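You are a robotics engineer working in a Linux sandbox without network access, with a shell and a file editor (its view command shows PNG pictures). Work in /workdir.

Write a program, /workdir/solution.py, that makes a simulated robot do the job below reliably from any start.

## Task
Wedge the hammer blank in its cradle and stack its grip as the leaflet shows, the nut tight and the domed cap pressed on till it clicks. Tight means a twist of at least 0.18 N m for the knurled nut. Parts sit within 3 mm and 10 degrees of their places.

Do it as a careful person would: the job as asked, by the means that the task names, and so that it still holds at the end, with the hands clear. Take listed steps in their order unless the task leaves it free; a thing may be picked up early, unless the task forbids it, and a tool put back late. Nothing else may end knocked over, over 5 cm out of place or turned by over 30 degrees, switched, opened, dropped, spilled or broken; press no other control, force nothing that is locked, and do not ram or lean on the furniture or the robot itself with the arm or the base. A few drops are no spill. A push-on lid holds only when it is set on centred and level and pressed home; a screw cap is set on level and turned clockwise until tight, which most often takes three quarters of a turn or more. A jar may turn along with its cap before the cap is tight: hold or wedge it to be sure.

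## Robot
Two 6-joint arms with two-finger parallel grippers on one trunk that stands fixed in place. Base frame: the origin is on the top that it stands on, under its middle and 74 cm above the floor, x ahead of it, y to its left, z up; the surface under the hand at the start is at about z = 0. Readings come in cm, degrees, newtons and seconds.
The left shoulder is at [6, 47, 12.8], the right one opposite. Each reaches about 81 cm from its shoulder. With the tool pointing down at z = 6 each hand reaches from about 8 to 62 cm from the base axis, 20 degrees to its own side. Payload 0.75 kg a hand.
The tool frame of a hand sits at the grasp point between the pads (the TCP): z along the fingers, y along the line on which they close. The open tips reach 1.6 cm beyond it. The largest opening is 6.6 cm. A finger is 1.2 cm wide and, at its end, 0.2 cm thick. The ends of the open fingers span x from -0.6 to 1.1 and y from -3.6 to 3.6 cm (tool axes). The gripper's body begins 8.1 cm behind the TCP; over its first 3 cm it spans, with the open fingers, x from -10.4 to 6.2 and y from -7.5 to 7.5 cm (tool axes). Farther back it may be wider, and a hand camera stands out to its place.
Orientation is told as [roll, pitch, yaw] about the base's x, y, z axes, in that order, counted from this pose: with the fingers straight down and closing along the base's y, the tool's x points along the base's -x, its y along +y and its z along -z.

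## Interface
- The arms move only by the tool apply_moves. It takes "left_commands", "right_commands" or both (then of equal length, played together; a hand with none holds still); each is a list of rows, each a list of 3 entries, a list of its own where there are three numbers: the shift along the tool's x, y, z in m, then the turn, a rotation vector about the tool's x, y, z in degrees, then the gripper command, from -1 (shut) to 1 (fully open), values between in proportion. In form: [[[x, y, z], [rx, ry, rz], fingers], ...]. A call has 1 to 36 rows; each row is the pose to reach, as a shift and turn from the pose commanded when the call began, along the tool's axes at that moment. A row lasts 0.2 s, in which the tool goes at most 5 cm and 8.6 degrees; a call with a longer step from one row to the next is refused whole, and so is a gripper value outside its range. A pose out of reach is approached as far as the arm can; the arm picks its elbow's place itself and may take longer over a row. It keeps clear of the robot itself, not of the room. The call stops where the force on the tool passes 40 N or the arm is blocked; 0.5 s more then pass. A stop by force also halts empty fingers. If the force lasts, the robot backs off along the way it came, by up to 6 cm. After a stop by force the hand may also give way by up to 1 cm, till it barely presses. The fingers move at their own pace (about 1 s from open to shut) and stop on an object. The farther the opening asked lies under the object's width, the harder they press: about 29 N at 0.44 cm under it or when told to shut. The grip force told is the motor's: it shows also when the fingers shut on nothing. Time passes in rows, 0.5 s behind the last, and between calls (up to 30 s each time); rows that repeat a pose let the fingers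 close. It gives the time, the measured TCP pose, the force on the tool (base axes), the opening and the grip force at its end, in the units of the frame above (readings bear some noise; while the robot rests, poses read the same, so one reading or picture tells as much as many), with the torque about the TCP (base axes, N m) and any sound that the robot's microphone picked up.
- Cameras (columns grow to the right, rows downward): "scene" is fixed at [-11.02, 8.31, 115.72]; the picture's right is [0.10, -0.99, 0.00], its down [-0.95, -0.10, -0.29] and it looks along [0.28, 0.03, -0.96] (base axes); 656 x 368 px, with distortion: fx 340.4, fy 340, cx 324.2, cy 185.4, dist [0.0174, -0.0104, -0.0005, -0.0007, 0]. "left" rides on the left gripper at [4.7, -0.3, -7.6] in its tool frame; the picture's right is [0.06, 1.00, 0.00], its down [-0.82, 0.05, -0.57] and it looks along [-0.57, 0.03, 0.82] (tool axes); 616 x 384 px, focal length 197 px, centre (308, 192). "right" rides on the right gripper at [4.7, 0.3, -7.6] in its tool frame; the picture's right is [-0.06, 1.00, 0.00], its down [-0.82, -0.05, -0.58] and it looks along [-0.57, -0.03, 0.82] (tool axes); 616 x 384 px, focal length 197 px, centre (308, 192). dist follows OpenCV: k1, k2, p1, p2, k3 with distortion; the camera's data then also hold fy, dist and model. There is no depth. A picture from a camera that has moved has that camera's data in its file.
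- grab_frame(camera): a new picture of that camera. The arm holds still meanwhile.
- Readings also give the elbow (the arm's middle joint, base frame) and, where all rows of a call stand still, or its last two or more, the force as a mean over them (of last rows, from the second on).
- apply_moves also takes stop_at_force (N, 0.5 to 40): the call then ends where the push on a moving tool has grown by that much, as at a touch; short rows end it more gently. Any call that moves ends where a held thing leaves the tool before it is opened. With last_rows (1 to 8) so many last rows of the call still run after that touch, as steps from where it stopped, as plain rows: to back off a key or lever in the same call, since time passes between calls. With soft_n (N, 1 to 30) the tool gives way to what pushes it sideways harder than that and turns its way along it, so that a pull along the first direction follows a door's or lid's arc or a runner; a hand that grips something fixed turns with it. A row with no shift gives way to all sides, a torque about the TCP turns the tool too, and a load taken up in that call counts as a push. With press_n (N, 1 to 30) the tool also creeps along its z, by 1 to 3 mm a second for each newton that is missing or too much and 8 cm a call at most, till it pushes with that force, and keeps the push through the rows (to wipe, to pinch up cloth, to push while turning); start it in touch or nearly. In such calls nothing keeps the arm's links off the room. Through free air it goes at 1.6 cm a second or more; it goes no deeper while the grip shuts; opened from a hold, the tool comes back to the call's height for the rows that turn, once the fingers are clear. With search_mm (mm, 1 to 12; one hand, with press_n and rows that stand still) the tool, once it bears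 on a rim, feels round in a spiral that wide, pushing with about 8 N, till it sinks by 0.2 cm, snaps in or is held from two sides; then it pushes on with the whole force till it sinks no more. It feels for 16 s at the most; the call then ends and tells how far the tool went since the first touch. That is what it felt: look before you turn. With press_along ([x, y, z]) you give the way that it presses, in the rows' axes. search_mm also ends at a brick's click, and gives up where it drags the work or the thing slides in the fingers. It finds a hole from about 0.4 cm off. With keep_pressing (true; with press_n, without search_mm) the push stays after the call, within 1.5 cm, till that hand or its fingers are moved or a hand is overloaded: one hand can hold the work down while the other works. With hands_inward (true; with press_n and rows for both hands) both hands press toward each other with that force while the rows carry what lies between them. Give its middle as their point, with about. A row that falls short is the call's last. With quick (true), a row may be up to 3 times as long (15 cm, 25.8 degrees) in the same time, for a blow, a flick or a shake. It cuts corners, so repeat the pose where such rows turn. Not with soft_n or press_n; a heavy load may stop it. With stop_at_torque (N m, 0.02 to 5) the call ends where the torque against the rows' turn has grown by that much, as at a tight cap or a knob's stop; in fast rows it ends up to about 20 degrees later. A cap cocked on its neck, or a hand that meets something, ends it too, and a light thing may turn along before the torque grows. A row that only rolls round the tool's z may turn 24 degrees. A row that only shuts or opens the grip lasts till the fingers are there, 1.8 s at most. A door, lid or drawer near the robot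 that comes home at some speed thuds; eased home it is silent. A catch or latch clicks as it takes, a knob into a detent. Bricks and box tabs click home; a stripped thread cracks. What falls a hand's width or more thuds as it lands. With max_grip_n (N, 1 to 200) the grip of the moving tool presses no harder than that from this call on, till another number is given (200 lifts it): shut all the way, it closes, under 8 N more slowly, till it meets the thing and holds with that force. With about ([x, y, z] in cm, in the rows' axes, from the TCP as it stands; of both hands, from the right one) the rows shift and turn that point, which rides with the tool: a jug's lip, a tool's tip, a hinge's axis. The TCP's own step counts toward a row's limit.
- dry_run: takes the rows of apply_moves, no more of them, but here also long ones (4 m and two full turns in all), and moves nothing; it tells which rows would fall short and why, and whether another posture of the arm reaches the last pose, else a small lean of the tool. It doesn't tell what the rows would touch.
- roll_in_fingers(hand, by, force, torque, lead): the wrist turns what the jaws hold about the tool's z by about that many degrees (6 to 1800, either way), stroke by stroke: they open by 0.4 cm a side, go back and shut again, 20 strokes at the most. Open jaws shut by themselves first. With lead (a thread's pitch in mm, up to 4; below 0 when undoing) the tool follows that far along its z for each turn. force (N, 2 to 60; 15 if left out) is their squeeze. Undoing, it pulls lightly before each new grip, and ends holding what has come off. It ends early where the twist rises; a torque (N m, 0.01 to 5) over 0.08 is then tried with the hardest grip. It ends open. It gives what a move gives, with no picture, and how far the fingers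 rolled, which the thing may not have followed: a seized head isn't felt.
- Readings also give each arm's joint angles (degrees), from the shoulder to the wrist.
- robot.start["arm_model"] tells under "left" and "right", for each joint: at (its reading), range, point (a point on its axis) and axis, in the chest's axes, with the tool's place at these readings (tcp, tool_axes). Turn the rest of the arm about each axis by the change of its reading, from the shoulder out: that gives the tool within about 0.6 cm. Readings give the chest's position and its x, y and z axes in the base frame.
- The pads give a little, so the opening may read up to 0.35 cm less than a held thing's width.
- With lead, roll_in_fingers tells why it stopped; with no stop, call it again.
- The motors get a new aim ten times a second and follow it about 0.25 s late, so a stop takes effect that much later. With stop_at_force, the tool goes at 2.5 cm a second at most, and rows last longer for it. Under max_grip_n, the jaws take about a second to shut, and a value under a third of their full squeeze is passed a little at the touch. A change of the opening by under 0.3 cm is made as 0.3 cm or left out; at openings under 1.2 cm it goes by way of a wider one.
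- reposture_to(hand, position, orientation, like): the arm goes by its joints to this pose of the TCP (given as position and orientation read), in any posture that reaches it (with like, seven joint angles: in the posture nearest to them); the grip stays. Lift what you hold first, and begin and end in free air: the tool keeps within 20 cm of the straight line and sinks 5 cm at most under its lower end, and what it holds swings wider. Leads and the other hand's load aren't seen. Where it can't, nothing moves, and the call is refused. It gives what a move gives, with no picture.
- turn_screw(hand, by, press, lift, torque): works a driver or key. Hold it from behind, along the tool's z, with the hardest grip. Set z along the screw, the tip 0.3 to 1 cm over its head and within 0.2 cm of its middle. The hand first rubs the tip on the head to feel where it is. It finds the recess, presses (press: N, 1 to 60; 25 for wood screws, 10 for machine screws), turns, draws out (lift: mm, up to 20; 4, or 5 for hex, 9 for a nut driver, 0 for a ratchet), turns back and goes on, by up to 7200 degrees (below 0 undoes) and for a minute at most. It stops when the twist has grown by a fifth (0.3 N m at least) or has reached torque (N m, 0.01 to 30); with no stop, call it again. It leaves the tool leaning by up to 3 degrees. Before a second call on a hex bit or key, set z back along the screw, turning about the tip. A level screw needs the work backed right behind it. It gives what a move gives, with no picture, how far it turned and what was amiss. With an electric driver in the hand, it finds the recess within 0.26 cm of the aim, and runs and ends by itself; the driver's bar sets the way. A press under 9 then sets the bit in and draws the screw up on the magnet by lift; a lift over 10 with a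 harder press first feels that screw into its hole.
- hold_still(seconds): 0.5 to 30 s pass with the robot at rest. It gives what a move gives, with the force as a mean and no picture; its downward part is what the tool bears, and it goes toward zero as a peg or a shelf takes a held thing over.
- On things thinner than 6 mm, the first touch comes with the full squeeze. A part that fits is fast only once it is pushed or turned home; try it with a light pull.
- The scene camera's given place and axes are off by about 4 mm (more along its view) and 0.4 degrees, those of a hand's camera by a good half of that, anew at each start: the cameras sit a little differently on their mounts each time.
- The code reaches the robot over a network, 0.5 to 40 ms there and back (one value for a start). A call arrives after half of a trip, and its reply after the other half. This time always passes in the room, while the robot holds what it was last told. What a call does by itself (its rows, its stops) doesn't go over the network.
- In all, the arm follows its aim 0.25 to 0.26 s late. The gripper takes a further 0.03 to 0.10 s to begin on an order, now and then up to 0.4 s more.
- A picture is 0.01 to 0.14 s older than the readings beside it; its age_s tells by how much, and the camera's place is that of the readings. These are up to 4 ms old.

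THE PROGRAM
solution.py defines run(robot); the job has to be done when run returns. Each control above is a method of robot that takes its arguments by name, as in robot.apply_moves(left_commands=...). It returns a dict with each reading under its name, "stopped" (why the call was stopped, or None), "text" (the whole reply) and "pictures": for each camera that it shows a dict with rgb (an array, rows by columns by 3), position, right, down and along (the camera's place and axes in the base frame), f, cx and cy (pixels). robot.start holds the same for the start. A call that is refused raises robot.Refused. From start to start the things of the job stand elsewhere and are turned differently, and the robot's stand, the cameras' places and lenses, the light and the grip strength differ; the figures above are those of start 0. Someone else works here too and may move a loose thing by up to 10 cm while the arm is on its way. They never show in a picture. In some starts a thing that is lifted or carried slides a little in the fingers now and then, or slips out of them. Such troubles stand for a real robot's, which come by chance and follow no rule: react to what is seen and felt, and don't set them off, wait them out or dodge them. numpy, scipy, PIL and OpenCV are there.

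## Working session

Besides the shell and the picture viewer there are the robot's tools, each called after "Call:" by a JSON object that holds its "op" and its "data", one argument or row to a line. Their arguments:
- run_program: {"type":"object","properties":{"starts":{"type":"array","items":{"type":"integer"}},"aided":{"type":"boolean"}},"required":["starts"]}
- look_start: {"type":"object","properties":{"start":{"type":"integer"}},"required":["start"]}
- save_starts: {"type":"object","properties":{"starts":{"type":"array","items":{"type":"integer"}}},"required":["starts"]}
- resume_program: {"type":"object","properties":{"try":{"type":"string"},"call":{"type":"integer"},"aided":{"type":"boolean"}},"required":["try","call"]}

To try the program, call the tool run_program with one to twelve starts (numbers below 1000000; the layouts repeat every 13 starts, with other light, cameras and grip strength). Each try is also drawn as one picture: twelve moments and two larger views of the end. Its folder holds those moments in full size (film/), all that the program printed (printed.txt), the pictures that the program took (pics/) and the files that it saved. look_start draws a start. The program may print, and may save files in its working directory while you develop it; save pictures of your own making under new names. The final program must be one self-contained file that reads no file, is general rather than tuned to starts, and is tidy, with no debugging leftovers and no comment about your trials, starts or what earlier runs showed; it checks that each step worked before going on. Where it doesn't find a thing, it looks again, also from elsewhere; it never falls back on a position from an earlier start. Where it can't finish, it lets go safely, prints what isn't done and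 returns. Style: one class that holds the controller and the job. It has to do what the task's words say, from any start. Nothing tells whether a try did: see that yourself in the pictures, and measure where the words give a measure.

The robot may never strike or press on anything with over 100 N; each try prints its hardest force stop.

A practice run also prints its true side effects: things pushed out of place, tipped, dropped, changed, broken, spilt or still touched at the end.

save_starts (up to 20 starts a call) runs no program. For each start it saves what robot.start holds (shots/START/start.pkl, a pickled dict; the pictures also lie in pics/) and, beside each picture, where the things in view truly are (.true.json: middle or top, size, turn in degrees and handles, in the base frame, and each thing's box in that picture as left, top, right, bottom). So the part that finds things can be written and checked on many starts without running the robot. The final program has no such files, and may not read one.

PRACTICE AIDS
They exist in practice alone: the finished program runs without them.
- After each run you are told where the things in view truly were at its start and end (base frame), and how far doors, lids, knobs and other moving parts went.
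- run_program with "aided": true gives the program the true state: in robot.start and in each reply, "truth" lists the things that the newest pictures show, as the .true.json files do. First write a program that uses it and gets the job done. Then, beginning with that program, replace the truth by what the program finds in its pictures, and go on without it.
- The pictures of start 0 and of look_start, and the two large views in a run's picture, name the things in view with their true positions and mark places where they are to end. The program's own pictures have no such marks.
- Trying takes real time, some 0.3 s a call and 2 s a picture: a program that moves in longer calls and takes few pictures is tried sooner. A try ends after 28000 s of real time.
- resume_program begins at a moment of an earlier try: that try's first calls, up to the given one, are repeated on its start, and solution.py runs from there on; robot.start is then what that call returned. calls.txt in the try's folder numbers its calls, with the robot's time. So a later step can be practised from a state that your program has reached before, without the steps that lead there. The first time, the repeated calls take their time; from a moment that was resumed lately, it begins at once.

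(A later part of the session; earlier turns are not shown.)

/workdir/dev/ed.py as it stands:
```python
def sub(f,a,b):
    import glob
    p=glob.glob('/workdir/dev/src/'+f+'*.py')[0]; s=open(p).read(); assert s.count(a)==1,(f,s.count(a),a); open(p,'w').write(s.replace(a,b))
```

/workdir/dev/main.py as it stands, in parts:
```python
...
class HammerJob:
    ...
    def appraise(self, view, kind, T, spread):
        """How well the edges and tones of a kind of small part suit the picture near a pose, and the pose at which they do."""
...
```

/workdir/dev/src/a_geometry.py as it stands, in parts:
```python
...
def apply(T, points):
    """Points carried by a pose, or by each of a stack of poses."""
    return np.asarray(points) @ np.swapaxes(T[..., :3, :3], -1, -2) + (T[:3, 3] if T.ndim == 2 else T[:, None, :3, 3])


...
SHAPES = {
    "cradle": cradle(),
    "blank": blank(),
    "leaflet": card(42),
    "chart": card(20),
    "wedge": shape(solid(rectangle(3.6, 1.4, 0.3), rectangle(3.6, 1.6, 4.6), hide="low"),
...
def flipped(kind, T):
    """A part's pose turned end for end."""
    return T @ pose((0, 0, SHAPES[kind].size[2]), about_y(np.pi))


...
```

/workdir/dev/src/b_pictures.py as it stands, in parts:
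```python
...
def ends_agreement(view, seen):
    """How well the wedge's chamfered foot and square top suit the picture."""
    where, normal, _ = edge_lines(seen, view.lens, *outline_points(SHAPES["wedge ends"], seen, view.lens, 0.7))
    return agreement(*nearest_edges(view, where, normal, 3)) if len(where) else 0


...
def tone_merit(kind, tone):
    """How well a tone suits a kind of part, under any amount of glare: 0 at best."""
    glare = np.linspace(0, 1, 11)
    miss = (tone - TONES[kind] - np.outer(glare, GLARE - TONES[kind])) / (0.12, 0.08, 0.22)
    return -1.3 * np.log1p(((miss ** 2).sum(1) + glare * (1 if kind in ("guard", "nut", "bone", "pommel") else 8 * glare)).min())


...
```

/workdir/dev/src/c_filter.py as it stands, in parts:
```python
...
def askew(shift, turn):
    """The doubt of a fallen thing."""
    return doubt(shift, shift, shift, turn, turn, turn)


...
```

```bash
cd /workdir && cat dev/src/g_handle.py dev/src/h_job.py; cat dev/full.py dev/mk.sh dev/build.sh tmp/m.sh
```

```text
    # ------------------------------------------------------------ taking and setting down

    def check(self, hand, *wanted):
        """Take a picture and correct the filter by what it shows near by; the view, if the wanted things are in it."""
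        view = self.look(hand)
        found = all([self.follow(view, thing) for thing in wanted])
        eye = self.camera(view)[:3, 3]
        for thing in self.things:
            loose = thing.kind in self.todo and thing.holder is None and not thing.placed
            if thing not in wanted and (thing.kind == "cradle" or loose and np.linalg.norm(thing.pose[:3, 3] - eye) < 25):
                self.observe(view, thing, 0.6)
        return view, found

    def recognise(self, view, thing):
        """Whether a close view bears out what kind of small part a thing is, and which way up it lies."""
        self.things.remove(thing)
        merits, _ = self.rate([view], apply(thing.pose, thing.model.middle) * (1, 1, 0))
        own = self.appraise(view, thing.kind, thing.pose, askew(0.07, 1))[0]
        self.things.append(thing)
        self.note("recognise", thing.kind, own, merits)
        return own > max(merits[KINDS.index(kind)] for kind in self.todo if kind != "blank") - 1.5

    def approach(self, thing, trip):
        """Bring the hand to its grasp, looking twice on the last stretch."""
        hand, grasp = trip.hand, trip.grasp
        self.put(thing, trip.start, lying(0.3, 5) if upright(trip.start) else askew(0.25, 4))
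        self.pass_through(hand, trip.way)
        for left in (1.4, 0):
            view, found = self.check(hand, thing)
            if not found or left and thing.kind in KINDS and not self.recognise(view, thing):
                self.close_views.append(view)
                raise Setback(f"the {thing.kind} is not where it was")
            goal = backed(thing.pose @ grasp.pose, left)
            self.slide(hand, goal)
            if self.tool(hand)[2, 3] > goal[2, 3] + 0.5 and not left:
                self.slide(hand, backed(goal, 3))
                raise Setback(f"the fingers met something beside the {thing.kind}")
            self.settle(hand, goal, (0.15, 0.15, 0.3 if left else 0.06), tries=2)
        self.close_views = []

    def drag(self, thing, trip):
        """Press the fingertips lightly into a ring's hole and draw it along."""
        pressed = raised(thing.pose @ trip.grasp.pose, -0.55)
        self.slide(trip.hand, pressed, shifted(pressed, trip.end[:3, 3] - trip.start[:3, 3]), stride=0.4, free=False)
        self.put(thing, trip.end, lying(1, 30))
        self.slide(trip.hand, backed(self.tool(trip.hand), 3))
        raise Setback(f"the {thing.kind} had to be drawn clear first")

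    def take(self, thing, trip):
        """Close the fingers on a thing and lift it."""
        hand, grasp = trip.hand, trip.grasp
        self.set_jaws(hand, 0)
        self.note("width", thing.kind, self.opening(hand), grasp.width)
        if not (SHAPES[thing.kind].size[1] if thing.kind in GRIP else grasp.width) - 0.45 < self.opening(hand) < grasp.width + 0.25:
            self.set_jaws(hand, grasp.opening)
            raise Setback(f"the fingers did not close on the {thing.kind}")
        inside = inverse(self.tool(hand)) @ thing.pose
        pinched = apply(inside @ grasp.pose, PAD)
        self.put(thing, shifted(inside, (0, -pinched[1], 0)), doubt(0.2, 0.1, 0.15, 2, 3, 3), hand)
        self.slide(hand, raised(backed(self.tool(hand), 3), 0.7))
        if not self.check(hand, thing)[1]:
            raise Setback(f"the {thing.kind} is not in the fingers")

    def make_way(self, hand):
        """Send the other arm home."""
        other = HANDS[hand == "left"]
        if np.linalg.norm(self.tool(other)[:3, 3] - HOME[other][:3, 3]) > 3:
            self.travel(other, HOME[other])

    def carrying(self, thing, T):
        """The tool pose that gives a held thing a pose."""
        return T @ inverse(thing.pose)

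    def let_go(self, thing, T, spread):
        hand = thing.holder
        self.put(thing, T, spread)
        thing.placed = T[2, 3] > 0
        self.set_jaws(hand, self.opening(hand) + 0.15 + release(thing.kind))

    def set_down(self, thing, T):
        """Set a held thing on the bench."""
        hand = thing.holder
        self.travel(hand, self.carrying(thing, raised(T, 3)))
        self.check(hand, thing)
        self.slide(hand, self.carrying(thing, raised(T, 0.5)))
        self.slide(hand, self.carrying(thing, raised(T, -0.05)), stride=0.3, free=False)
        self.let_go(thing, level(self.where(thing)), lying(0.3, 4))
        thing.rested = True
        self.slide(hand, raised(self.tool(hand), 6.5 if thing.kind == "blank" else 3.5))

    def empty_hand(self, hand):
        """Set aside what the hand still holds, and open it."""
        thing = self.held(hand)
        if thing is not None:
            self.set_jaws(hand, 0)
        if thing is not None and self.opening(hand) < 0.3:
            self.forget(thing)
        elif thing is not None:
            self.withdraw(hand)
            self.check(hand, thing)
            spots = self.free_spots(thing)
            spots = spots[np.argsort(np.linalg.norm(spots - (20, 20 * SIDE[hand], 0), axis=1))][:20]
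            rests = [pose(spot, yaw=yaw * DEG) for spot, yaw in product(spots, range(0, 360, 30))]
            strains = [self.strain(hand, self.carrying(thing, raised(T, 0.2)), 3.5, self.opening(hand) + 0.7) for T in rests]
            if not np.isfinite(min(strains, default=np.inf)):
                raise Setback(f"there is no place to set the {thing.kind} down")
            self.set_down(thing, rests[np.argmin(strains)])
        if self.jaws[hand] == 0 and self.opening(hand) > 0.3:
            self.set_jaws(hand, self.opening(hand) + 0.85)

    # ------------------------------------------------------------ fitting the parts

    def check_pair(self, thing, base):
        """Look how a held thing and its counterpart stand to each other."""
        self.loosen(base, doubt(0.04, 0.04, 0.02, 0.1, 0.1, 0.3) if base.kind == "blank" else lying(0.05, 0.1))
        self.loosen(thing, doubt(0.1, 0.03, 0.1, 0.5, 1.5, 1))
        if not self.check(thing.holder, thing, base)[1]:
            raise Setback(f"the {thing.kind} or the {base.kind} is not as expected")

    def enter(self, thing, base, mouth, depth, slack, rub):
        """Lower a held thing so far past the mouth of its counterpart, rubbing it round lightly where it bears on the rim."""
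        hand = thing.holder

        def tool_at(*place):
            return self.carrying(thing, base.pose @ mouth @ pose(place))

        def reached():
            return offset(base.pose @ mouth, self.where(thing))[:3]

        for _ in range(8):
            self.slide(hand, tool_at(0, 0, 0.4))
            self.check_pair(thing, base)
            self.settle(hand, tool_at(0, 0, 0.3), (*slack, 0.2), thing.pose[:3, 3], tries=3)
            self.note("ready", reached())
            self.slide(hand, tool_at(0, 0, -0.55), stride=0.3, free=False)
            x, y, z = reached()
            self.note("down", reached())
            if z > -0.33:
                shares = np.linspace(0, 1, 22)
                angles = np.arctan2(-y, -x) + 4 * np.pi * shares
                circle = np.c_[np.cos(angles), np.sin(angles)] * rub * np.minimum(1, 4 * np.minimum(shares + 0.1, 1 - shares))[:, None]
                self.drive(hand, [self.posture(hand, tool_at(a - 0.7 * x, b, -0.5 - 0.15 * share))
                                  for (a, b), share in zip(circle, shares)], False)
                self.note("rubbed", reached())
            if reached()[2] < -0.2:
                self.slide(hand, tool_at(0, 0, -depth), stride=0.3, free=False)
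                self.note("deep", reached())
                if reached()[2] < 0.35 - depth:
                    return
        raise Setback(f"the {thing.kind} does not go onto the {base.kind}")

    def lower(self, thing, T):
        """Lower a held thing toward a pose, and tell how far above it it stays."""
        self.slide(thing.holder, self.carrying(thing, T), stride=0.7, free=False)
        self.note("lowered", self.where(thing)[2, 3] - T[2, 3])
        return self.where(thing)[2, 3] - T[2, 3]

    def fit_blank(self, blank, berth):
        """One corner of the head dips into the pocket and slides against its walls; then the blank is set upright."""
        hand, cradle = blank.holder, self.the("cradle")
        turn = pose(yaw=heading(inverse(cradle.pose) @ berth))
        end = np.sign(turn[0, 0])
        corner = np.array([4.25 * end, -1.3, 0])

        def tool_at(x, y, z, roll, pitch):
            lean = nudge(doubt(x * end, y, RIM_Z + z, roll, pitch * end, 0))
            return self.carrying(blank, cradle.pose @ pose(corner) @ lean @ pose(-corner) @ turn)

        self.travel(hand, tool_at(-0.25, 0.25, 1.3, 8, 3.5))
        for _ in range(5):
            self.check_pair(blank, cradle)
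            self.settle(hand, tool_at(-0.25, 0.25, 0.3, 8, 3.5), 0.15, apply(blank.pose @ inverse(turn), corner), tries=4)
            self.slide(hand, tool_at(-0.25, 0.25, -0.28, 8, 3.5), tool_at(0.2, -0.2, -0.3, 8, 3.5),
                       tool_at(0.22, -0.25, -0.55, 4, 3), tool_at(0.25, -0.22, -1.2, 1, 2), stride=0.25, free=False)
            self.check_pair(blank, cradle)
            self.note("blank in", offset(cradle.pose @ turn, self.where(blank)) * [1, 1, 1, 57, 57, 57])
            if self.where(blank)[2, 3] < RIM_Z - 0.5:
                break
            self.slide(hand, tool_at(0, 0, 0.3, 1, 1), tool_at(-0.25, 0.25, 1.3, 8, 3.5), stride=0.5)
        else:
            raise Setback("the head does not go into the pocket")
        seat = self.seat("blank") @ turn
        if self.lower(blank, raised(seat, -0.3)) > 1:
            raise Setback("the head sticks in the pocket")
        self.let_go(blank, seat, doubt(0.07, 0.07, 0.02, 0.1, 0.1, 0.4))
        self.slide(hand, raised(self.tool(hand), 6.5), stride=1.5)

    def fit_wedge(self, wedge, berth):
        """Push the wedge down its notch to the floor."""
        hand, cradle = wedge.holder, self.the("cradle")
        mouth = pose((0, NOTCH_Y, RIM_Z), yaw=heading(inverse(cradle.pose) @ berth))
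        self.travel(hand, self.carrying(wedge, raised(cradle.pose @ mouth, 1.5)))
        self.enter(wedge, cradle, mouth, 0.65, (0.1, 0.1), (0.25, 0.25))
        seat = raised(cradle.pose @ mouth, FLOOR_Z - RIM_Z)
        if self.lower(wedge, raised(seat, -1.2)) > 1.5:
            raise Setback("the wedge sticks in its notch")
        self.slide(hand, self.tool(hand), free=False)
        self.let_go(wedge, seat, doubt(0.07, 0.07, 0.1, 1, 1, 1))
        self.slide(hand, backed(self.tool(hand), 3.5))

    def over_stud(self, thing, berth, slack, rub):
        """Slip a held thing over the tip of the stud, and tell its seat on the stack."""
        hand, blank = thing.holder, self.the("blank")
        turn = pose(yaw=heading(inverse(blank.pose) @ berth))
        mouth = raised(turn, STUD_Z)
        self.travel(hand, self.carrying(thing, raised(blank.pose @ mouth @ pose(PEEK), 1.5)))
        self.check_pair(thing, blank)
        lowest = raised(blank.pose @ turn, max(stack_height(self.stack), DROP_Z) + 0.3)
        if self.room(hand, self.posture(hand, self.carrying(thing, lowest)), self.opening(hand))[0] < -0.3:
            raise Setback(f"the {thing.kind} has slid too far in the fingers")
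        self.enter(thing, blank, mouth, 0.75 if thing.kind == "cap" else 1, slack, rub)
        return self.seat(thing.kind) @ turn

    def fit_ring(self, ring, berth):
        hand = ring.holder
        seat = self.over_stud(ring, berth, (0.2, 0.08), (0.1, 0.42))
        goal = raised(seat, max(0.1, DROP_Z - stack_height(self.stack)))
        left = self.lower(ring, goal)
        for extra in (0.5, 1.1):
            if left > 0.25:
                left = self.lower(ring, raised(goal, -extra)) - extra
        if left > np.clip(TANG_Z + FLOOR_Z - goal[2, 3] - 0.5, 0.4, 1.5):
            raise Setback(f"the {ring.kind} sticks on the tang")
        self.let_go(ring, seat, doubt(0.07, 0.05, 0.1, 1, 1, 3))
        self.slide(hand, raised(self.tool(hand), STUD_Z + FLOOR_Z + 1.8 - self.tool(hand)[2, 3]), stride=2)

    def fit_nut(self, nut, berth):
        """Set the nut on its thread and start it."""
        hand = nut.holder
        seat = self.over_stud(nut, berth, (0.08, 0.08), (0.28, 0.38))
        if self.lower(nut, raised(seat, THREAD - 0.35)) > 0.9:
            raise Setback("the nut sticks on the stud")
        self.roll(hand, min(self.joints(hand)[5] / DEG + 120, STROKE), stop_at_torque=0.12)
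        self.let_go(nut, raised(seat, THREAD), doubt(0.04, 0.04, 0.1, 0.5, 0.5, 1))

    def fit_cap(self, cap, berth):
        """Set the cap on the stud and push, a little harder each time, till it clicks."""
        hand = cap.holder
        seat = self.over_stud(cap, berth, (0.07, 0.07), (0.28, 0.38))
        for depth in (0.6, 1.3, 1.8, 2.3):
            self.lower(cap, raised(seat, -depth))
            if self.clicked:
                break
        self.slide(hand, self.tool(hand), free=False)
        self.let_go(cap, raised(seat, 0.2), doubt(0.05, 0.05, 0.15, 1, 1, 1))
        self.slide(hand, raised(self.tool(hand), 3))

    # ------------------------------------------------------------ making the parts fast

    def come_over(self, thing):
        """Bring a hand over a placed thing, unless one is there already, and tell which."""
        hand = min(HANDS, key=lambda hand: np.linalg.norm(self.tool(hand)[:3, 3] - thing.pose[:3, 3]))
        if np.linalg.norm(self.tool(hand)[:2, 3] - thing.pose[:2, 3]) < 8:
            return hand
        ways = self.ways_to_fit(thing)
        if not ways:
            raise Setback(f"no hand reaches the {thing.kind}")
        way = ways[0]
        T = way.berth @ way.grasp.pose
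        self.make_way(way.hand)
        self.jaws[way.hand] = way.grasp.release
        self.travel(way.hand, raised(T, 3.5 if thing.kind == "wedge" else STUD_Z + FLOOR_Z + 3 - T[2, 3]))
        return way.hand

    def grip_nut(self, hand, nut, angle):
        """Turn the open hand back to an angle, take the nut about its axis and tell how far it still has to run."""
        self.roll(hand, angle)
        self.loosen(self.the("blank"), doubt(0.04, 0.04, 0.02, 0.1, 0.1, 0.3))
        self.loosen(nut, doubt(0.04, 0.04, 0.1, 0.1, 0.1, 1))
        if not self.check(hand, nut)[1]:
            raise Setback("the nut is not on the stud")
        seat = self.seat("nut")
        height = np.clip(nut.pose[2, 3] - seat[2, 3], 0, THREAD)
        self.settle(hand, aim((*nut.pose[:2, 3], seat[2, 3] + height + 1.72), heading(self.tool(hand)) / DEG + 180),
                    (0.1, 0.12, 0.12), tries=3)
        self.set_jaws(hand, 0)
        if abs(self.opening(hand) - 2.55) > 0.25:
            raise Setback("the fingers did not close on the nut")
        return height

    def tighten(self, hand, nut):
        """Run the nut down in long strokes; then tighten it in short ones, so that it cannot roll out of the pads."""
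        for _ in range(16):
            height = self.grip_nut(hand, nut, -STROKE)
            free = self.roll(hand, STROKE, stop_at_torque=0.1)
            self.note("stroke", height, free, self.reply[hand + "_moment"][2], self.joints(hand)[5] / DEG, self.true("nut"))
            nut.pose = raised(nut.pose, -PITCH * STROKE / 180 * free)
            self.set_jaws(hand, 3.5)
            if not free and height < 0.3:
                break
        else:
            raise Setback("the nut does not run down")
        stops = 0
        for twist in (0.23, 0.23, 0.23, 0.23, 0.21, 0.21, 0.2, 0.2):
            self.grip_nut(hand, nut, -20)
            stops += not self.roll(hand, 20, 8, stop_at_torque=twist)
            self.note("twist", twist, stops, self.joints(hand)[5] / DEG, self.true("nut"))
            self.set_jaws(hand, 3.5)
            if stops == 2:
                break
        self.slide(hand, raised(self.tool(hand), 3.5))
        if not stops:
            raise Setback("the nut does not get tight")

    def press(self, hand, cap):
        """Press the cap home with the shut fingertips."""
        def tips_at(height):
            top = raised(cap.pose, SHAPES["cap"].size[2] + 0.5 + height)
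            return aim(top[:3, 3], heading(self.tool(hand)) / DEG + 180) @ pose(-PAD)

        self.slide(hand, tips_at(1.5))
        self.confirm(hand, cap)
        self.set_jaws(hand, 0)
        self.settle(hand, tips_at(0.4), (0.1, 0.08, 0.2))
        for depth in (1.5, 2.3, 3):
            self.slide(hand, tips_at(-depth), stride=0.5, free=False)
            if self.clicked:
                break
        self.slide(hand, tips_at(0), tips_at(1.5), free=False)
        self.set_jaws(hand, 3.5)
        if not self.clicked:
            raise Setback("the cap does not click")

    def confirm(self, hand, thing):
        """See that a placed thing sits where it belongs."""
        found = self.check(hand, thing)[1]
        miss = offset(self.seat(thing.kind), thing.pose)[:3]
        self.note("confirm", thing.kind, found, miss, self.true(thing.kind))
        if not found or np.linalg.norm(miss) > 0.6:
            raise Setback(f"the {thing.kind} is not in its place")

    # ------------------------------------------------------------ the whole job

    def bring(self, thing):
        """Carry a part to its place, by way of the bench where no one grasp suits both ends."""
        for _ in range(4):
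            trip = self.plan_trip(thing)
            self.note("trip", thing.kind, trip.hand, trip.goal, trip.strain)
            try:
                self.approach(thing, trip)
                (self.drag if trip.goal == "room" else self.take)(thing, trip)
                if trip.goal == "berth":
                    return getattr(self, "fit_ring" if thing.kind in GRIP else "fit_" + thing.kind)(thing, trip.end)
                self.set_down(thing, trip.end)
            except Setback:
                self.tried += [(trip.hand, self.posture(trip.hand, T @ trip.grasp.pose)) for T in (trip.start, trip.end)]
                raise
        raise Setback(f"the {thing.kind} gets no nearer to its place")

    def step(self):
        """Fit the next part, make it fast and see that it sits."""
        kind, base = self.todo[0], self.the("blank")
        thing = max((thing for thing in self.things if thing.kind == kind), default=None,
                    key=lambda thing: (thing.placed, not upright(thing.pose), -np.linalg.norm((thing.pose - self.seat(kind))[:3, 3])))
        if thing is None:
            raise Setback(f"the {kind} was not found")
        if not thing.placed:
            self.bring(thing)
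        hand = self.come_over(thing)
        if kind == "nut":
            self.tighten(hand, thing)
        elif kind == "cap" and not self.clicked:
            self.press(hand, thing)
        self.confirm(hand, thing)
        if kind in RINGS:
            self.stack += (kind,)
            base.model = blank(self.stack)
            self.forget(thing)
        self.todo.pop(0)
        self.tried = []

    def run(self):
        surveyed = False
        while self.todo and self.setbacks < PATIENCE:
            try:
                if not surveyed:
                    for hand in HANDS:
                        self.empty_hand(hand)
                    self.survey()
                self.step()
                self.setbacks, surveyed = 0, True
            except Setback as setback:
                print(f"Setback: {setback}.")
                self.note("SETBACK", setback)
                self.setbacks, surveyed = self.setbacks + 1, False
        self.retire()
        print("Not done: fitting " + ", ".join(self.todo) + "." if self.todo else "The hammer is done.")

    def retire(self):
        """Let go and take both hands clear."""
        for hand in HANDS:
            try:
                self.empty_hand(hand)
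                self.withdraw(hand)
                self.travel(hand, HOME[hand])
            except Setback as setback:
                print(f"The {hand} hand stays where it is: {setback}.")

    def note(self, *what):
        pass

    def note_found(self):
        pass

class Dev(DevBase):
    def main(s):
        if CHECKPOINT:
            survey=s.survey; eh=s.empty_hand
            def once(): s.survey=survey
            s.survey=once
        s.run()
        s.note('END',s.todo); s.robot.grab_frame(camera='scene')
# usage: sh dev/mk.sh experiment.py [checkpoint.pkl]
cd /workdir; sh dev/build.sh
( cat dev/main.py; python -c "
import sys,zlib,base64
print('\nCHECKPOINT=%r'%(base64.b64encode(zlib.compress(open(sys.argv[1],'rb').read())).decode() if len(sys.argv)>1 else None))" $2; cat dev/devbase.py $1 dev/harness.py ) > solution.py
python -c "import solution" && echo built
cd /workdir; cat dev/src/*.py > dev/main.py
grep -v -e '  fit' -e ' spot ' -e FOUND -e large -e ' seat ' -e settle -e CHECKPOINT -e ' ready' -e ' down ' -e ' deep ' -e lowered -e rubbed runs/$1/notes.txt | cut -c1-${W:-190}
```

```bash
cd /workdir && cat > tmp/e50.py <<'EOF'
import sys; sys.path.insert(0,'/workdir/dev')
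from ed import sub
sub('d_', """        return 10 * match + tone_merit(kind, face - around) - 3 * spill, T
""", """        ends = ends_agreement(view, seen) - ends_agreement(view, flipped(kind, seen)) if kind == "wedge" and T[2, 2] < 0.5 else 0
        return 10 * match + 3 * ends + tone_merit(kind, face - around) - 3 * spill, T
""")
sub('d_', """            return np.mean([self.appraise(view, kind, T, askew(0.1, 1.5))[0] for view in views]) - 0.7, T
""", """            sunk = max(-0.1 - apply(T, SHAPES[kind].corners)[:, 2].min(), 0)
            return np.mean([self.appraise(view, kind, T, askew(0.1, 1.5))[0] for view in views]) - 0.7 - 5 * sunk, T
""")
EOF
python tmp/e50.py && sh dev/mk.sh dev/full.py && cat dev/devbase.py dev/harness.py
```

```text
built

import pickle, base64, zlib, copy
np.set_printoptions(precision=2,suppress=True,linewidth=200)
NAME={'forged hammer blank':'blank','oak wedge':'wedge','brass guard':'guard','horn spacer':'horn','fiber spacer':'fiber','leather washer':'leather','bone ring':'bone','steel pommel':'pommel','knurled nut':'nut','domed cap':'cap','leaflet':'leaflet','grip chart':'chart'}
def truth_pose(t):
    k=NAME[t['name']]; c=np.array(t['centre'],float); y=t['yaw']*DEG
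    if k in CARDS: return pose((c[0],c[1],0),yaw=y+np.pi/2)@pose((-9.65,0,0))
    return pose((c[0],c[1],0),yaw=y)
class DevBase(HammerJob):
    base_call=0
    def ncall(s): return len(s.robot.log)-1+s.base_call
    def note(s,*w):
        with open('notes.txt','a') as f: print(s.ncall(),'%.0fs'%s.reply['time'],*[('%.2f'%x if isinstance(x,float) else x) for x in w],file=f)
    def note_fit(s,v,t,f):
        s.note('  fit',t.kind,*(('none',) if f is None else (float(f.match),f.count,'%.0f'%f.surprise,f.moved[:3],f.moved[3:]/DEG)))
    def state(s):
        return dict(errors=copy.deepcopy(s.errors),things=[(t.kind,t.pose.copy(),t.holder,t.placed) for t in s.things],stack=s.stack,command=dict(s.command),lead=copy.deepcopy(s.lead),mount=s.mount)
    def checkpoint(s,name):
        d={k:v for k,v in s.__dict__.items() if k not in('robot','reply','views','close_views','survey','left0')}; d['close_views']=[]; d['things']=[dict(t.__dict__,model=None) for t in s.things]; d['base_call']=s.ncall()
        pickle.dump(d,open(f'cp_{name}_{s.ncall()}.pkl','wb')); s.note('CHECKPOINT',name)
    def restore(s,blob):
        s.came={h:[] for h in HANDS}; s.setbacks=0; s.__dict__.update(pickle.loads(zlib.decompress(base64.b64decode(blob)))); D=s.things; s.things=[]
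        for d in D:
            t=Thing(d['kind'],d['pose']); t.__dict__.update(d,model=blank(s.stack) if t.kind=='blank' else t.model); s.things.append(t)
    def __init__(s,robot):
        global CHECKPOINT
        if 'MANY' in globals():
            r=robot.start; s.number=min(MANY,key=lambda k:abs(MANY[k][0]-r['time'])*.2+np.linalg.norm(np.r_[r['left_position'],r['right_position']]-MANY[k][1])); CHECKPOINT=MANY[s.number][2]; print('start',s.number)
        if CHECKPOINT: s.robot=robot; s.reply=robot.start; s.restore(CHECKPOINT)
        else: super().__init__(robot)
    def truths(s):
        T={}
        for n,kw,o,ex in s.robot.log:
            for t in o.get('truth') or []: T[(t['name'],tuple(np.round(t['centre'])))]=t
        return list(T.values())
    def note_found(s):
        s.note('FOUND',' '.join('%s%s(%.1f,%.1f)'%(t.kind,'*'*int(t.placed),*t.pose[:2,3]) for t in s.things), 'MISSING', len(s.todo)-sum(t.kind in s.todo for t in s.things))
    def step(s):
        s.checkpoint('%02d%s'%(15-len(s.todo),s.todo[0])); super().step()
    def true(s,kind):
        o=next(o for n,kw,o,ex in s.robot.log[::-1] if n=='grab_frame')
        return [(t['centre'],t.get('yaw'),t['size']) for t in o.get('truth') or [] if NAME.get(t['name'])==kind]
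    def extra(s):
        return [l for l in s.reply['text'].split('\n') if not l.startswith(('left_','right_','chest','time','truth','left joints','right joints'))]


# ---- development harness (not part of the final program) ----
import pickle as _pk, traceback as _tb, time as _tm
class _Rec:
    def __init__(s, robot):
        s._r = robot; s.start = robot.start; s.Refused = robot.Refused; s.log = [('start', {}, s._pack(robot.start), {})]; s.job = None
    def _pack(s, o):
        d = dict(o)
        d['pictures'] = {c: dict(p, rgb=cv2.imencode('.png', p['rgb'])[1]) for c, p in o.get('pictures', {}).items()}
        return d
    def __getattr__(s, name):
        def call(**kw):
            extra = s.job.state() if s.job is not None and hasattr(s.job, 'state') else {}
            try:
                o = getattr(s._r, name)(**kw)
            except s.Refused as e:
                s.log.append((name, kw, {'refused': str(e)}, extra)); print('REFUSED', name, e); raise
            s.log.append((name, kw, s._pack(o), extra))
            return o
        return call
def run(robot):
    rec = _Rec(robot); t = _tm.time()
    try:
        rec.job = Dev(rec); rec.job.main()
    except Exception:
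        open('notes.txt','a').write('CRASH '+_tb.format_exc()); print('CRASH',_tb.format_exc().split('\n')[-2])
    finally:
        print('calls', len(rec.log) - 1, 'real', round(_tm.time() - t), 'cpu', round(_tm.process_time()))
        _pk.dump(rec.log, open('log.pkl', 'wb'))
```

Call:
{"op": "run_program", "data": {
  "starts": [78,79,80,81,82,83,84,85,86,87],
  "aided": true
}}

```text
start 78: the program ran to its end; ended at 1038 s after 550 calls; force stops 0; side effects: none; picture: runs/042_start78/film.png
truly, at the start (base frame, cm): forged hammer blank middle [32.8, 23.6, 9.4], turned -85.0 degrees; oak wedge middle [27.5, 0.5, 2.3], turned -88.0 degrees; brass guard middle [1.3, -15.9, 0.4], turned -136.0 degrees; horn spacer middle [1.9, 18.5, 0.5], turned -65.0 degrees; fiber spacer middle [21.9, -11.3, 0.4], turned -127.0 degrees; leather washer middle [22.6, 41.6, 0.6], turned -90.0 degrees; leather washer middle [10.6, -0.8, 0.6], turned -78.0 degrees; bone ring middle [-0.7, 26.7, 0.6], turned -66.0 degrees; leather washer middle [16.4, -25.2, 0.6], turned -62.0 degrees; leather washer middle [11.0, 22.5, 0.6], turned -142.0 degrees; fiber spacer middle [19.0, 36.3, 0.4], turned -75.0 degrees; horn spacer middle [0.9, -10.0, 0.5], turned -97.0 degrees; steel pommel middle [25.0, 26.4, 0.5], turned -134.0 degrees; knurled nut middle [22.7, -2.9, 0.6], turned -61.0 degrees; domed cap middle [22.6, -20.9, 0.8], turned -70.0 degrees; grip chart middle [40.1, -17.6, 13.3], turned -105.0 degrees
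truly, at the end (base frame, cm): forged hammer blank middle [18.0, 8.0, 10.2], turned -89.0 degrees; oak wedge middle [20.1, 8.0, 3.1], turned -90.0 degrees; brass guard middle [18.0, 8.0, 6.7], turned -89.0 degrees; horn spacer middle [18.0, 8.0, 7.6], turned -86.0 degrees; fiber spacer middle [18.0, 8.0, 8.5], turned -90.0 degrees; leather washer middle [18.0, 8.1, 13.9], turned 90.0 degrees; leather washer middle [18.0, 8.1, 9.4], turned -92.0 degrees; bone ring middle [18.0, 8.1, 11.7], turned 91.0 degrees; leather washer middle [18.0, 8.1, 12.8], turned 90.0 degrees; leather washer middle [18.0, 8.1, 10.5], turned 92.0 degrees; fiber spacer middle [18.0, 8.1, 14.9], turned -90.0 degrees; horn spacer middle [18.0, 8.1, 15.7], turned -90.0 degrees; steel pommel middle [18.0, 8.1, 16.7], turned 91.0 degrees; knurled nut middle [18.0, 8.0, 17.8], turned 74.0 degrees; domed cap middle [18.0, 8.0, 19.5], turned -8.0 degrees; grip chart middle [40.1, -17.6, 13.3], turned -105.0 degrees
Setback: the horn is not where it was.
Setback: the pommel is not where it was.
The hammer is done.
calls 550 real 1444 cpu 87

start 79: the program ran to its end; ended at 1182 s after 634 calls; force stops 0; side effects: none; picture: runs/042_start79/film.png
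truly, at the start (base frame, cm): forged hammer blank middle [34.4, 19.9, 9.4], turned -107.0 degrees; oak wedge middle [19.0, -22.1, 2.3], turned -70.0 degrees; brass guard middle [2.0, -26.2, 0.4], turned -84.0 degrees; horn spacer middle [12.4, 10.2, 0.5], turned -86.0 degrees; fiber spacer middle [27.5, -25.6, 0.4], turned -128.0 degrees; leather washer middle [28.9, 24.5, 0.6], turned -84.0 degrees; leather washer middle [7.4, -21.9, 0.6], turned -70.0 degrees; bone ring middle [1.0, 26.6, 0.6], turned -62.0 degrees; leather washer middle [24.5, -35.7, 0.6], turned -76.0 degrees; leather washer middle [4.8, 10.4, 0.6], turned -107.0 degrees; fiber spacer middle [16.4, 32.6, 0.4], turned -93.0 degrees; horn spacer middle [7.0, -27.9, 0.5], turned -77.0 degrees; steel pommel middle [22.5, 28.7, 0.5], turned -65.0 degrees; knurled nut middle [13.2, -21.8, 0.6], turned -116.0 degrees; domed cap middle [29.3, -21.0, 0.8], turned -110.0 degrees; mug middle [49.0, -49.5, 4.8], turned -99.0 degrees
truly, at the end (base frame, cm): forged hammer blank middle [18.0, -2.0, 10.2], turned -90.0 degrees; oak wedge middle [20.1, -1.9, 3.1], turned 90.0 degrees; brass guard middle [18.0, -2.0, 6.7], turned 90.0 degrees; horn spacer middle [18.0, -2.1, 7.6], turned -88.0 degrees; fiber spacer middle [18.0, -2.0, 8.5], turned -91.0 degrees; leather washer middle [18.0, -2.1, 12.8], turned -90.0 degrees; leather washer middle [18.0, -2.0, 10.5], turned -90.0 degrees; bone ring middle [18.0, -2.0, 11.7], turned -90.0 degrees; leather washer middle [18.0, -2.1, 13.9], turned 90.0 degrees; leather washer middle [18.0, -2.0, 9.4], turned -90.0 degrees; fiber spacer middle [18.1, -2.0, 14.9], turned -89.0 degrees; horn spacer middle [18.0, -2.0, 15.8], turned 90.0 degrees; steel pommel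 middle [18.1, -2.1, 16.8], turned -90.0 degrees; knurled nut middle [18.0, -2.0, 17.8], turned 67.0 degrees; domed cap middle [18.0, -2.0, 19.5], turned -57.0 degrees; grip chart middle [43.3, -29.2, 13.3], turned -81.0 degrees
Setback: the bone is not where it was.
Setback: the left arm was stopped in row 4 (left hand): the held thing left the tool; the commanded pose is now the measured one.
Setback: the left arm was stopped in row 5 (left hand): the held thing left the tool; the commanded pose is now the measured one.
Setback: the fiber had to be drawn clear first.
The hammer is done.
calls 634 real 1762 cpu 124

start 80: the program ran to its end; ended at 1138 s after 665 calls; force stops 0; side effects: none; picture: runs/042_start80/film.png
truly, at the start (base frame, cm): forged hammer blank middle [25.9, 16.5, 9.4], turned -80.0 degrees; oak wedge middle [33.9, -8.0, 2.3], turned -89.0 degrees; brass guard middle [8.8, -33.3, 0.4], turned -145.0 degrees; horn spacer middle [0.2, 10.4, 0.5], turned -102.0 degrees; fiber spacer middle [20.0, -19.2, 0.4], turned -107.0 degrees; leather washer middle [26.2, 30.7, 0.6], turned -67.0 degrees; leather washer middle [2.6, -17.8, 0.6], turned -37.0 degrees; bone ring middle [10.1, 30.4, 0.6], turned -87.0 degrees; leather washer middle [8.8, -20.0, 0.6], turned -69.0 degrees; leather washer middle [17.4, 19.6, 0.6], turned -81.0 degrees; fiber spacer middle [20.1, 28.8, 0.4], turned -70.0 degrees; horn spacer middle [21.3, -25.5, 0.5], turned -44.0 degrees; steel pommel middle [2.0, 28.8, 0.5], turned -100.0 degrees; knurled nut middle [11.6, -9.1, 0.6], turned -59.0 degrees; domed cap middle [14.9, -14.4, 0.8], turned -84.0 degrees; mug middle [49.0, -44.5, 4.8], turned -99.0 degrees
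truly, at the end (base frame, cm): forged hammer blank middle [18.0, 3.0, 10.2], turned -90.0 degrees; oak wedge middle [20.1, 3.0, 3.1], turned 90.0 degrees; brass guard middle [18.0, 3.0, 6.7], turned -89.0 degrees; horn spacer middle [17.9, 3.0, 7.6], turned -93.0 degrees; leather washer middle [18.0, 3.0, 13.9], turned -91.0 degrees; leather washer middle [17.9, 3.0, 12.8], turned -91.0 degrees; bone ring middle [18.0, 3.0, 11.7], turned 89.0 degrees; leather washer middle [18.0, 3.0, 10.5], turned -91.0 degrees; leather washer middle [18.0, 3.0, 9.4], turned -91.0 degrees; fiber spacer middle [17.9, 3.0, 14.9], turned -93.0 degrees; steel pommel middle [17.9, 3.0, 16.7], turned 89.0 degrees; knurled nut middle [18.0, 3.0, 17.8], turned 33.0 degrees; domed cap middle [18.0, 3.0, 19.5], turned -82.0 degrees; grip chart middle [40.6, -23.3, 13.3], turned -100.0 degrees; leaflet middle [45.2, 18.5, 13.3], turned -88.0 degrees; mug middle [49.0, -44.5, 4.8], turned -99.0 degrees
Setback: the nut does not go onto the blank.
The hammer is done.
calls 665 real 1635 cpu 76

start 81: the program ran to its end; ended at 1052 s after 598 calls; force stops 0; side effects: none; picture: runs/042_start81/film.png
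truly, at the start (base frame, cm): forged hammer blank middle [23.1, 23.9, 9.4], turned -91.0 degrees; oak wedge middle [33.9, -8.3, 2.3], turned -127.0 degrees; brass guard middle [-3.1, -29.1, 0.4], turned -116.0 degrees; horn spacer middle [3.3, 11.4, 0.5], turned -57.0 degrees; fiber spacer middle [7.0, -22.2, 0.4], turned -58.0 degrees; leather washer middle [6.6, 21.1, 0.6], turned -86.0 degrees; leather washer middle [9.4, -9.1, 0.6], turned -44.0 degrees; bone ring middle [-1.2, 23.8, 0.6], turned -72.0 degrees; leather washer middle [7.8, -34.2, 0.6], turned -71.0 degrees; leather washer middle [12.3, 17.0, 0.6], turned -95.0 degrees; fiber spacer middle [5.7, 34.4, 0.4], turned -52.0 degrees; horn spacer middle [1.4, -17.0, 0.5], turned -116.0 degrees; steel pommel middle [28.9, 15.6, 0.5], turned -87.0 degrees; knurled nut middle [17.9, -22.4, 0.6], turned -108.0 degrees; domed cap middle [21.5, -28.6, 0.8], turned -107.0 degrees; mug middle [49.0, -49.5, 4.8], turned -99.0 degrees
truly, at the end (base frame, cm): forged hammer blank middle [18.1, -1.9, 10.2], turned -90.0 degrees; oak wedge middle [20.2, -2.0, 3.1], turned 90.0 degrees; brass guard middle [18.1, -2.0, 6.7], turned 90.0 degrees; horn spacer middle [18.1, -2.0, 7.6], turned -90.0 degrees; fiber spacer middle [18.1, -2.0, 8.5], turned -90.0 degrees; leather washer middle [18.1, -2.0, 12.8], turned -90.0 degrees; leather washer middle [18.1, -2.0, 9.4], turned -92.0 degrees; bone ring middle [18.1, -2.0, 11.7], turned 91.0 degrees; leather washer middle [18.1, -2.0, 13.9], turned 90.0 degrees; leather washer middle [18.1, -2.0, 10.5], turned -92.0 degrees; fiber spacer middle [18.1, -2.0, 14.9], turned 89.0 degrees; steel pommel middle [18.1, -2.0, 16.8], turned -91.0 degrees; knurled nut middle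 [18.1, -1.9, 17.8], turned 174.0 degrees; domed cap middle [18.1, -1.9, 19.5], turned -90.0 degrees; grip chart middle [41.0, -25.7, 13.3], turned -65.0 degrees; mug middle [49.0, -49.5, 4.8], turned -99.0 degrees
Setback: the leather is not where it was.
The hammer is done.
calls 598 real 1511 cpu 83

start 82: the program ran to its end; ended at 1437 s after 731 calls; force stops 0; side effects: none; picture: runs/042_start82/film.png
truly, at the start (base frame, cm): forged hammer blank middle [27.2, 24.1, 9.4], turned -89.0 degrees; oak wedge middle [28.5, -13.6, 2.3], turned -110.0 degrees; brass guard middle [7.3, -32.8, 0.4], turned -115.0 degrees; horn spacer middle [11.7, 9.7, 0.5], turned -113.0 degrees; fiber spacer middle [20.7, -22.4, 0.4], turned -110.0 degrees; leather washer middle [26.8, 40.1, 0.6], turned -124.0 degrees; leather washer middle [5.9, -19.9, 0.6], turned -70.0 degrees; bone ring middle [7.1, 29.0, 0.6], turned -79.0 degrees; leather washer middle [13.8, -33.1, 0.6], turned -60.0 degrees; leather washer middle [5.2, 8.9, 0.6], turned -134.0 degrees; fiber spacer middle [11.8, 29.6, 0.4], turned -92.0 degrees; horn spacer middle [17.8, -15.5, 0.5], turned -94.0 degrees; steel pommel middle [17.6, 28.2, 0.5], turned -94.0 degrees; knurled nut middle [3.1, -14.6, 0.6], turned -92.0 degrees; domed cap middle [19.9, -27.2, 0.8], turned -65.0 degrees; mug middle [49.0, -44.5, 4.8], turned -99.0 degrees
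truly, at the end (base frame, cm): forged hammer blank middle [18.0, 3.0, 10.2], turned -90.0 degrees; oak wedge middle [20.1, 3.0, 3.1], turned 90.0 degrees; brass guard middle [18.0, 2.9, 6.7], turned 89.0 degrees; horn spacer middle [18.0, 2.9, 7.6], turned -89.0 degrees; fiber spacer middle [18.0, 2.9, 8.5], turned -92.0 degrees; leather washer middle [18.0, 3.0, 13.9], turned -91.0 degrees; leather washer middle [18.0, 2.9, 10.5], turned -90.0 degrees; bone ring middle [18.0, 2.9, 11.7], turned 90.0 degrees; leather washer middle [18.0, 3.0, 12.8], turned 89.0 degrees; leather washer middle [18.0, 2.9, 9.4], turned -90.0 degrees; fiber spacer middle [18.0, 2.9, 14.9], turned 89.0 degrees; steel pommel middle [18.0, 3.0, 16.8], turned 89.0 degrees; knurled nut middle [18.0, 3.0, 17.8], turned 153.0 degrees; domed cap middle [18.0, 3.0, 19.5], turned -109.0 degrees; leaflet middle [45.1, 19.3, 13.3], turned -90.0 degrees; mug middle [49.0, -44.5, 4.8], turned -99.0 degrees
Setback: the wedge sticks in its notch.
Setback: the right arm has no clear way.
Setback: the wedge does not go onto the cradle.
The hammer is done.
calls 731 real 1829 cpu 162

start 83: the program ran to its end; ended at 839 s after 477 calls; force stops 0; side effects: none; picture: runs/042_start83/film.png
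truly, at the start (base frame, cm): forged hammer blank middle [31.3, 12.5, 9.4], turned -74.0 degrees; oak wedge middle [14.0, -12.5, 2.3], turned -121.0 degrees; brass guard middle [2.7, -29.9, 0.4], turned -109.0 degrees; horn spacer middle [8.7, 22.1, 0.5], turned -66.0 degrees; fiber spacer middle [10.0, -22.9, 0.4], turned -122.0 degrees; leather washer middle [22.0, 19.9, 0.6], turned -143.0 degrees; leather washer middle [5.3, -10.6, 0.6], turned -63.0 degrees; bone ring middle [1.6, 13.5, 0.6], turned -96.0 degrees; leather washer middle [10.1, -32.8, 0.6], turned -95.0 degrees; leather washer middle [8.6, 4.8, 0.6], turned -87.0 degrees; fiber spacer middle [7.1, 30.1, 0.4], turned -104.0 degrees; horn spacer middle [21.3, -33.1, 0.5], turned -91.0 degrees; steel pommel middle [16.1, 25.7, 0.5], turned -82.0 degrees; knurled nut middle [19.2, -16.3, 0.6], turned -95.0 degrees; domed cap middle [21.7, -28.1, 0.8], turned -113.0 degrees; mug middle [49.0, -49.5, 4.8], turned -99.0 degrees
truly, at the end (base frame, cm): forged hammer blank middle [18.0, -2.0, 10.2], turned -90.0 degrees; oak wedge middle [20.1, -2.0, 3.1], turned -90.0 degrees; brass guard middle [18.0, -2.0, 6.7], turned 90.0 degrees; horn spacer middle [18.0, -2.0, 7.6], turned 88.0 degrees; fiber spacer middle [18.0, -2.0, 8.5], turned -90.0 degrees; leather washer middle [18.0, -2.0, 12.8], turned -90.0 degrees; leather washer middle [18.0, -2.0, 10.5], turned -90.0 degrees; bone ring middle [18.0, -2.0, 11.7], turned -90.0 degrees; leather washer middle [18.0, -2.0, 9.4], turned -90.0 degrees; steel pommel middle [18.0, -2.0, 16.8], turned 90.0 degrees; knurled nut middle [18.0, -2.0, 17.8], turned -163.0 degrees; domed cap middle [18.0, -2.0, 19.5], turned -109.0 degrees; grip chart middle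 [39.4, -27.5, 13.3], turned -108.0 degrees; mug middle [49.0, -49.5, 4.8], turned -99.0 degrees; masking tape middle [49.0, 45.5, 1.3], turned -81.0 degrees; leaflet middle [48.3, 9.1, 13.3], turned -99.0 degrees
The hammer is done.
calls 477 real 1385 cpu 49

start 84: the program ran to its end; ended at 1605 s after 871 calls; force stops 0; side effects: none; picture: runs/042_start84/film.png
truly, at the start (base frame, cm): forged hammer blank middle [25.6, 14.0, 9.4], turned -68.0 degrees; oak wedge middle [16.4, -20.3, 2.3], turned -130.0 degrees; brass guard middle [2.7, -33.5, 0.4], turned -121.0 degrees; horn spacer middle [7.7, 4.5, 0.5], turned -52.0 degrees; fiber spacer middle [6.5, -20.8, 0.4], turned -124.0 degrees; leather washer middle [20.3, 33.2, 0.6], turned -92.0 degrees; leather washer middle [14.4, -14.1, 0.6], turned -35.0 degrees; bone ring middle [1.1, 19.2, 0.6], turned -65.0 degrees; leather washer middle [8.8, -30.6, 0.6], turned -81.0 degrees; leather washer middle [16.1, 17.6, 0.6], turned -130.0 degrees; fiber spacer middle [7.6, 33.8, 0.4], turned -94.0 degrees; horn spacer middle [20.5, -26.1, 0.5], turned -79.0 degrees; steel pommel middle [15.9, 26.1, 0.5], turned -115.0 degrees; knurled nut middle [6.5, -8.6, 0.6], turned -86.0 degrees; domed cap middle [29.3, -21.2, 0.8], turned -109.0 degrees; mug middle [49.0, -49.5, 4.8], turned -99.0 degrees
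truly, at the end (base frame, cm): forged hammer blank middle [18.0, -2.0, 10.2], turned -89.0 degrees; oak wedge middle [20.1, -2.0, 3.1], turned 90.0 degrees; brass guard middle [18.0, -2.0, 6.7], turned -90.0 degrees; horn spacer middle [18.0, -2.0, 7.6], turned -86.0 degrees; fiber spacer middle [18.0, -2.0, 8.5], turned -90.0 degrees; leather washer middle [18.0, -2.0, 13.9], turned 90.0 degrees; leather washer middle [18.0, -2.0, 9.4], turned -90.0 degrees; bone ring middle [18.0, -2.0, 11.7], turned -90.0 degrees; leather washer middle [18.0, -2.0, 12.8], turned 90.0 degrees; leather washer middle [18.0, -2.0, 10.5], turned -90.0 degrees; fiber spacer middle [18.0, -2.0, 14.9], turned -89.0 degrees; horn spacer middle [18.0, -2.0, 15.8], turned -89.0 degrees; steel pommel middle [18.0, -2.0, 16.7], turned -90.0 degrees; knurled nut middle [18.0, -2.0, 17.8], turned 97.0 degrees; domed cap middle [18.0, -2.0, 19.5], turned -81.0 degrees; grip chart middle [44.4, -25.3, 13.3], turned -102.0 degrees
Setback: the head does not go into the pocket.
Setback: the fiber is not where it was.
Setback: the fiber is not where it was.
Setback: the pommel sticks on the tang.
Setback: the nut does not go onto the blank.
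The hammer is done.
calls 871 real 2138 cpu 162

start 85: the program ran to its end; ended at 983 s after 567 calls; force stops 0; side effects: none; picture: runs/042_start85/film.png
truly, at the start (base frame, cm): forged hammer blank middle [29.4, 23.2, 9.4], turned -107.0 degrees; oak wedge middle [22.3, -25.1, 2.3], turned -69.0 degrees; brass guard middle [1.7, -31.6, 0.4], turned -79.0 degrees; horn spacer middle [4.4, 10.4, 0.5], turned -49.0 degrees; fiber spacer middle [27.1, -20.6, 0.4], turned -114.0 degrees; leather washer middle [22.4, 29.2, 0.6], turned -99.0 degrees; leather washer middle [9.8, -21.5, 0.6], turned -90.0 degrees; bone ring middle [8.1, 25.6, 0.6], turned -103.0 degrees; leather washer middle [20.2, -34.4, 0.6], turned -88.0 degrees; leather washer middle [16.6, 16.7, 0.6], turned -89.0 degrees; fiber spacer middle [6.8, 31.2, 0.4], turned -36.0 degrees; horn spacer middle [11.6, -26.3, 0.5], turned -91.0 degrees; steel pommel middle [19.0, 22.9, 0.5], turned -101.0 degrees; knurled nut middle [16.6, -21.6, 0.6], turned -116.0 degrees; domed cap middle [27.1, -27.2, 0.8], turned -91.0 degrees; leaflet middle [48.5, 10.2, 13.3], turned -95.0 degrees
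truly, at the end (base frame, cm): forged hammer blank middle [18.0, -2.0, 10.2], turned -90.0 degrees; oak wedge middle [20.1, -1.9, 3.1], turned -90.0 degrees; brass guard middle [18.1, -2.0, 6.7], turned 90.0 degrees; horn spacer middle [18.0, -2.0, 7.6], turned -87.0 degrees; fiber spacer middle [18.0, -2.0, 8.5], turned -87.0 degrees; leather washer middle [18.1, -2.0, 12.8], turned 90.0 degrees; leather washer middle [18.1, -2.0, 10.5], turned -90.0 degrees; bone ring middle [18.1, -2.0, 11.7], turned 90.0 degrees; leather washer middle [18.0, -2.0, 13.9], turned 90.0 degrees; leather washer middle [18.1, -2.0, 9.4], turned -90.0 degrees; fiber spacer middle [18.1, -2.0, 14.9], turned 91.0 degrees; horn spacer middle [18.0, -2.0, 15.8], turned 91.0 degrees; steel pommel middle [18.0, -2.0, 16.8], turned -90.0 degrees; knurled nut middle [18.0, -2.0, 17.8], turned -142.0 degrees; domed cap middle [18.0, -2.0, 19.5], turned -60.0 degrees; grip chart middle [47.0, -27.8, 13.3], turned -69.0 degrees
Setback: the nut does not go onto the blank.
The hammer is done.
calls 567 real 1570 cpu 69

start 86: the program ran to its end; ended at 1225 s after 685 calls; force stops 0; side effects: none; picture: runs/042_start86/film.png
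truly, at the start (base frame, cm): forged hammer blank middle [25.5, 27.1, 9.4], turned -64.0 degrees; oak wedge middle [19.1, -13.4, 2.3], turned -57.0 degrees; brass guard middle [0.4, -34.7, 0.4], turned -140.0 degrees; horn spacer middle [3.1, 9.6, 0.5], turned -92.0 degrees; fiber spacer middle [6.6, -12.3, 0.4], turned -94.0 degrees; leather washer middle [9.7, -18.9, 0.6], turned -78.0 degrees; leather washer middle [17.8, -25.1, 0.6], turned -82.0 degrees; leather washer middle [10.0, 16.0, 0.6], turned -80.0 degrees; fiber spacer middle [14.4, 33.2, 0.4], turned -83.0 degrees; horn spacer middle [-3.3, -11.7, 0.5], turned -71.0 degrees; steel pommel middle [9.5, 28.9, 0.5], turned -93.0 degrees; knurled nut middle [13.2, -13.3, 0.6], turned -77.0 degrees; domed cap middle [23.9, -21.9, 0.8], turned -102.0 degrees; mug middle [44.0, -44.5, 4.8], turned -99.0 degrees; grip chart middle [39.2, -24.1, 13.3], turned -88.0 degrees; masking tape middle [44.0, 50.5, 1.3], turned -81.0 degrees
truly, at the end (base frame, cm): forged hammer blank middle [13.0, 3.0, 10.2], turned -89.0 degrees; oak wedge middle [15.1, 3.0, 3.1], turned 90.0 degrees; brass guard middle [13.0, 2.9, 6.7], turned -89.0 degrees; leather washer middle [13.0, 3.0, 13.9], turned -90.0 degrees; bone ring middle [13.0, 2.9, 11.7], turned -91.0 degrees; leather washer middle [13.0, 2.9, 12.8], turned 89.0 degrees; steel pommel middle [13.0, 3.0, 16.7], turned -90.0 degrees; knurled nut middle [13.0, 3.0, 17.8], turned 176.0 degrees; domed cap middle [13.0, 3.0, 19.5], turned -59.0 degrees; grip chart middle [39.2, -24.1, 13.3], turned -88.0 degrees; mug middle [44.0, -44.5, 4.8], turned -99.0 degrees; masking tape middle [44.0, 50.5, 1.3], turned -81.0 degrees; leaflet middle [44.3, 12.8, 13.3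], turned -91.0 degrees
Setback: the guard had to be drawn clear first.
Setback: the fiber is not where it was.
The hammer is done.
calls 685 real 1657 cpu 113

start 87: the program ran to its end; ended at 1831 s after 873 calls; force stops 0; side effects: none; picture: runs/042_start87/film.png
truly, at the start (base frame, cm): forged hammer blank middle [32.4, 31.1, 9.4], turned -71.0 degrees; oak wedge middle [32.6, -6.5, 2.3], turned -105.0 degrees; brass guard middle [13.1, -33.0, 0.4], turned -135.0 degrees; horn spacer middle [1.3, 18.5, 0.5], turned -102.0 degrees; fiber spacer middle [28.2, -13.4, 0.4], turned -82.0 degrees; leather washer middle [23.0, 40.6, 0.6], turned -121.0 degrees; leather washer middle [16.9, -4.8, 0.6], turned -72.0 degrees; bone ring middle [5.3, 33.2, 0.6], turned -53.0 degrees; leather washer middle [3.3, -22.3, 0.6], turned -111.0 degrees; leather washer middle [13.5, 21.5, 0.6], turned -129.0 degrees; fiber spacer middle [18.0, 46.9, 0.4], turned -96.0 degrees; horn spacer middle [0.1, -9.1, 0.5], turned -51.0 degrees; steel pommel middle [24.2, 24.8, 0.5], turned -70.0 degrees; knurled nut middle [10.7, -4.7, 0.6], turned -104.0 degrees; mug middle [49.0, -39.5, 4.8], turned -99.0 degrees; masking tape middle [49.0, 55.5, 1.3], turned -81.0 degrees
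truly, at the end (base frame, cm): forged hammer blank middle [18.0, 8.0, 10.2], turned -90.0 degrees; oak wedge middle [20.1, 7.9, 3.1], turned -90.0 degrees; brass guard middle [18.0, 7.9, 6.7], turned 89.0 degrees; horn spacer middle [18.0, 8.0, 7.6], turned -90.0 degrees; leather washer middle [18.0, 8.0, 12.8], turned 89.0 degrees; leather washer middle [18.0, 8.0, 9.4], turned -90.0 degrees; bone ring middle [18.0, 7.9, 11.7], turned 89.0 degrees; leather washer middle [18.0, 8.0, 13.9], turned 89.0 degrees; steel pommel middle [18.0, 8.0, 16.8], turned -91.0 degrees; knurled nut middle [18.0, 8.0, 17.8], turned -167.0 degrees; domed cap middle [18.0, 8.0, 19.5], turned -71.0 degrees; mug middle [49.0, -39.5, 4.8], turned -99.0 degrees; leaflet middle [51.6, 19.7, 13.3], turned -91.0 degrees; grip chart middle [50.9, -14.5, 13.3], turned -87.0 degrees; masking tape middle [49.0, 55.5, 1.3], turned -81.0 degrees
Setback: the right arm has no clear way.
Setback: the right arm has no clear way.
Setback: the right arm has no clear way.
Setback: the right arm has no clear way.
Setback: the left arm has no clear way.
Setback: the bone is not where it was.
Setback: the left arm was stopped in row 8 (left hand): the held thing left the tool; the commanded pose is now the measured one.
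The hammer is done.
calls 873 real 2268 cpu 375
```

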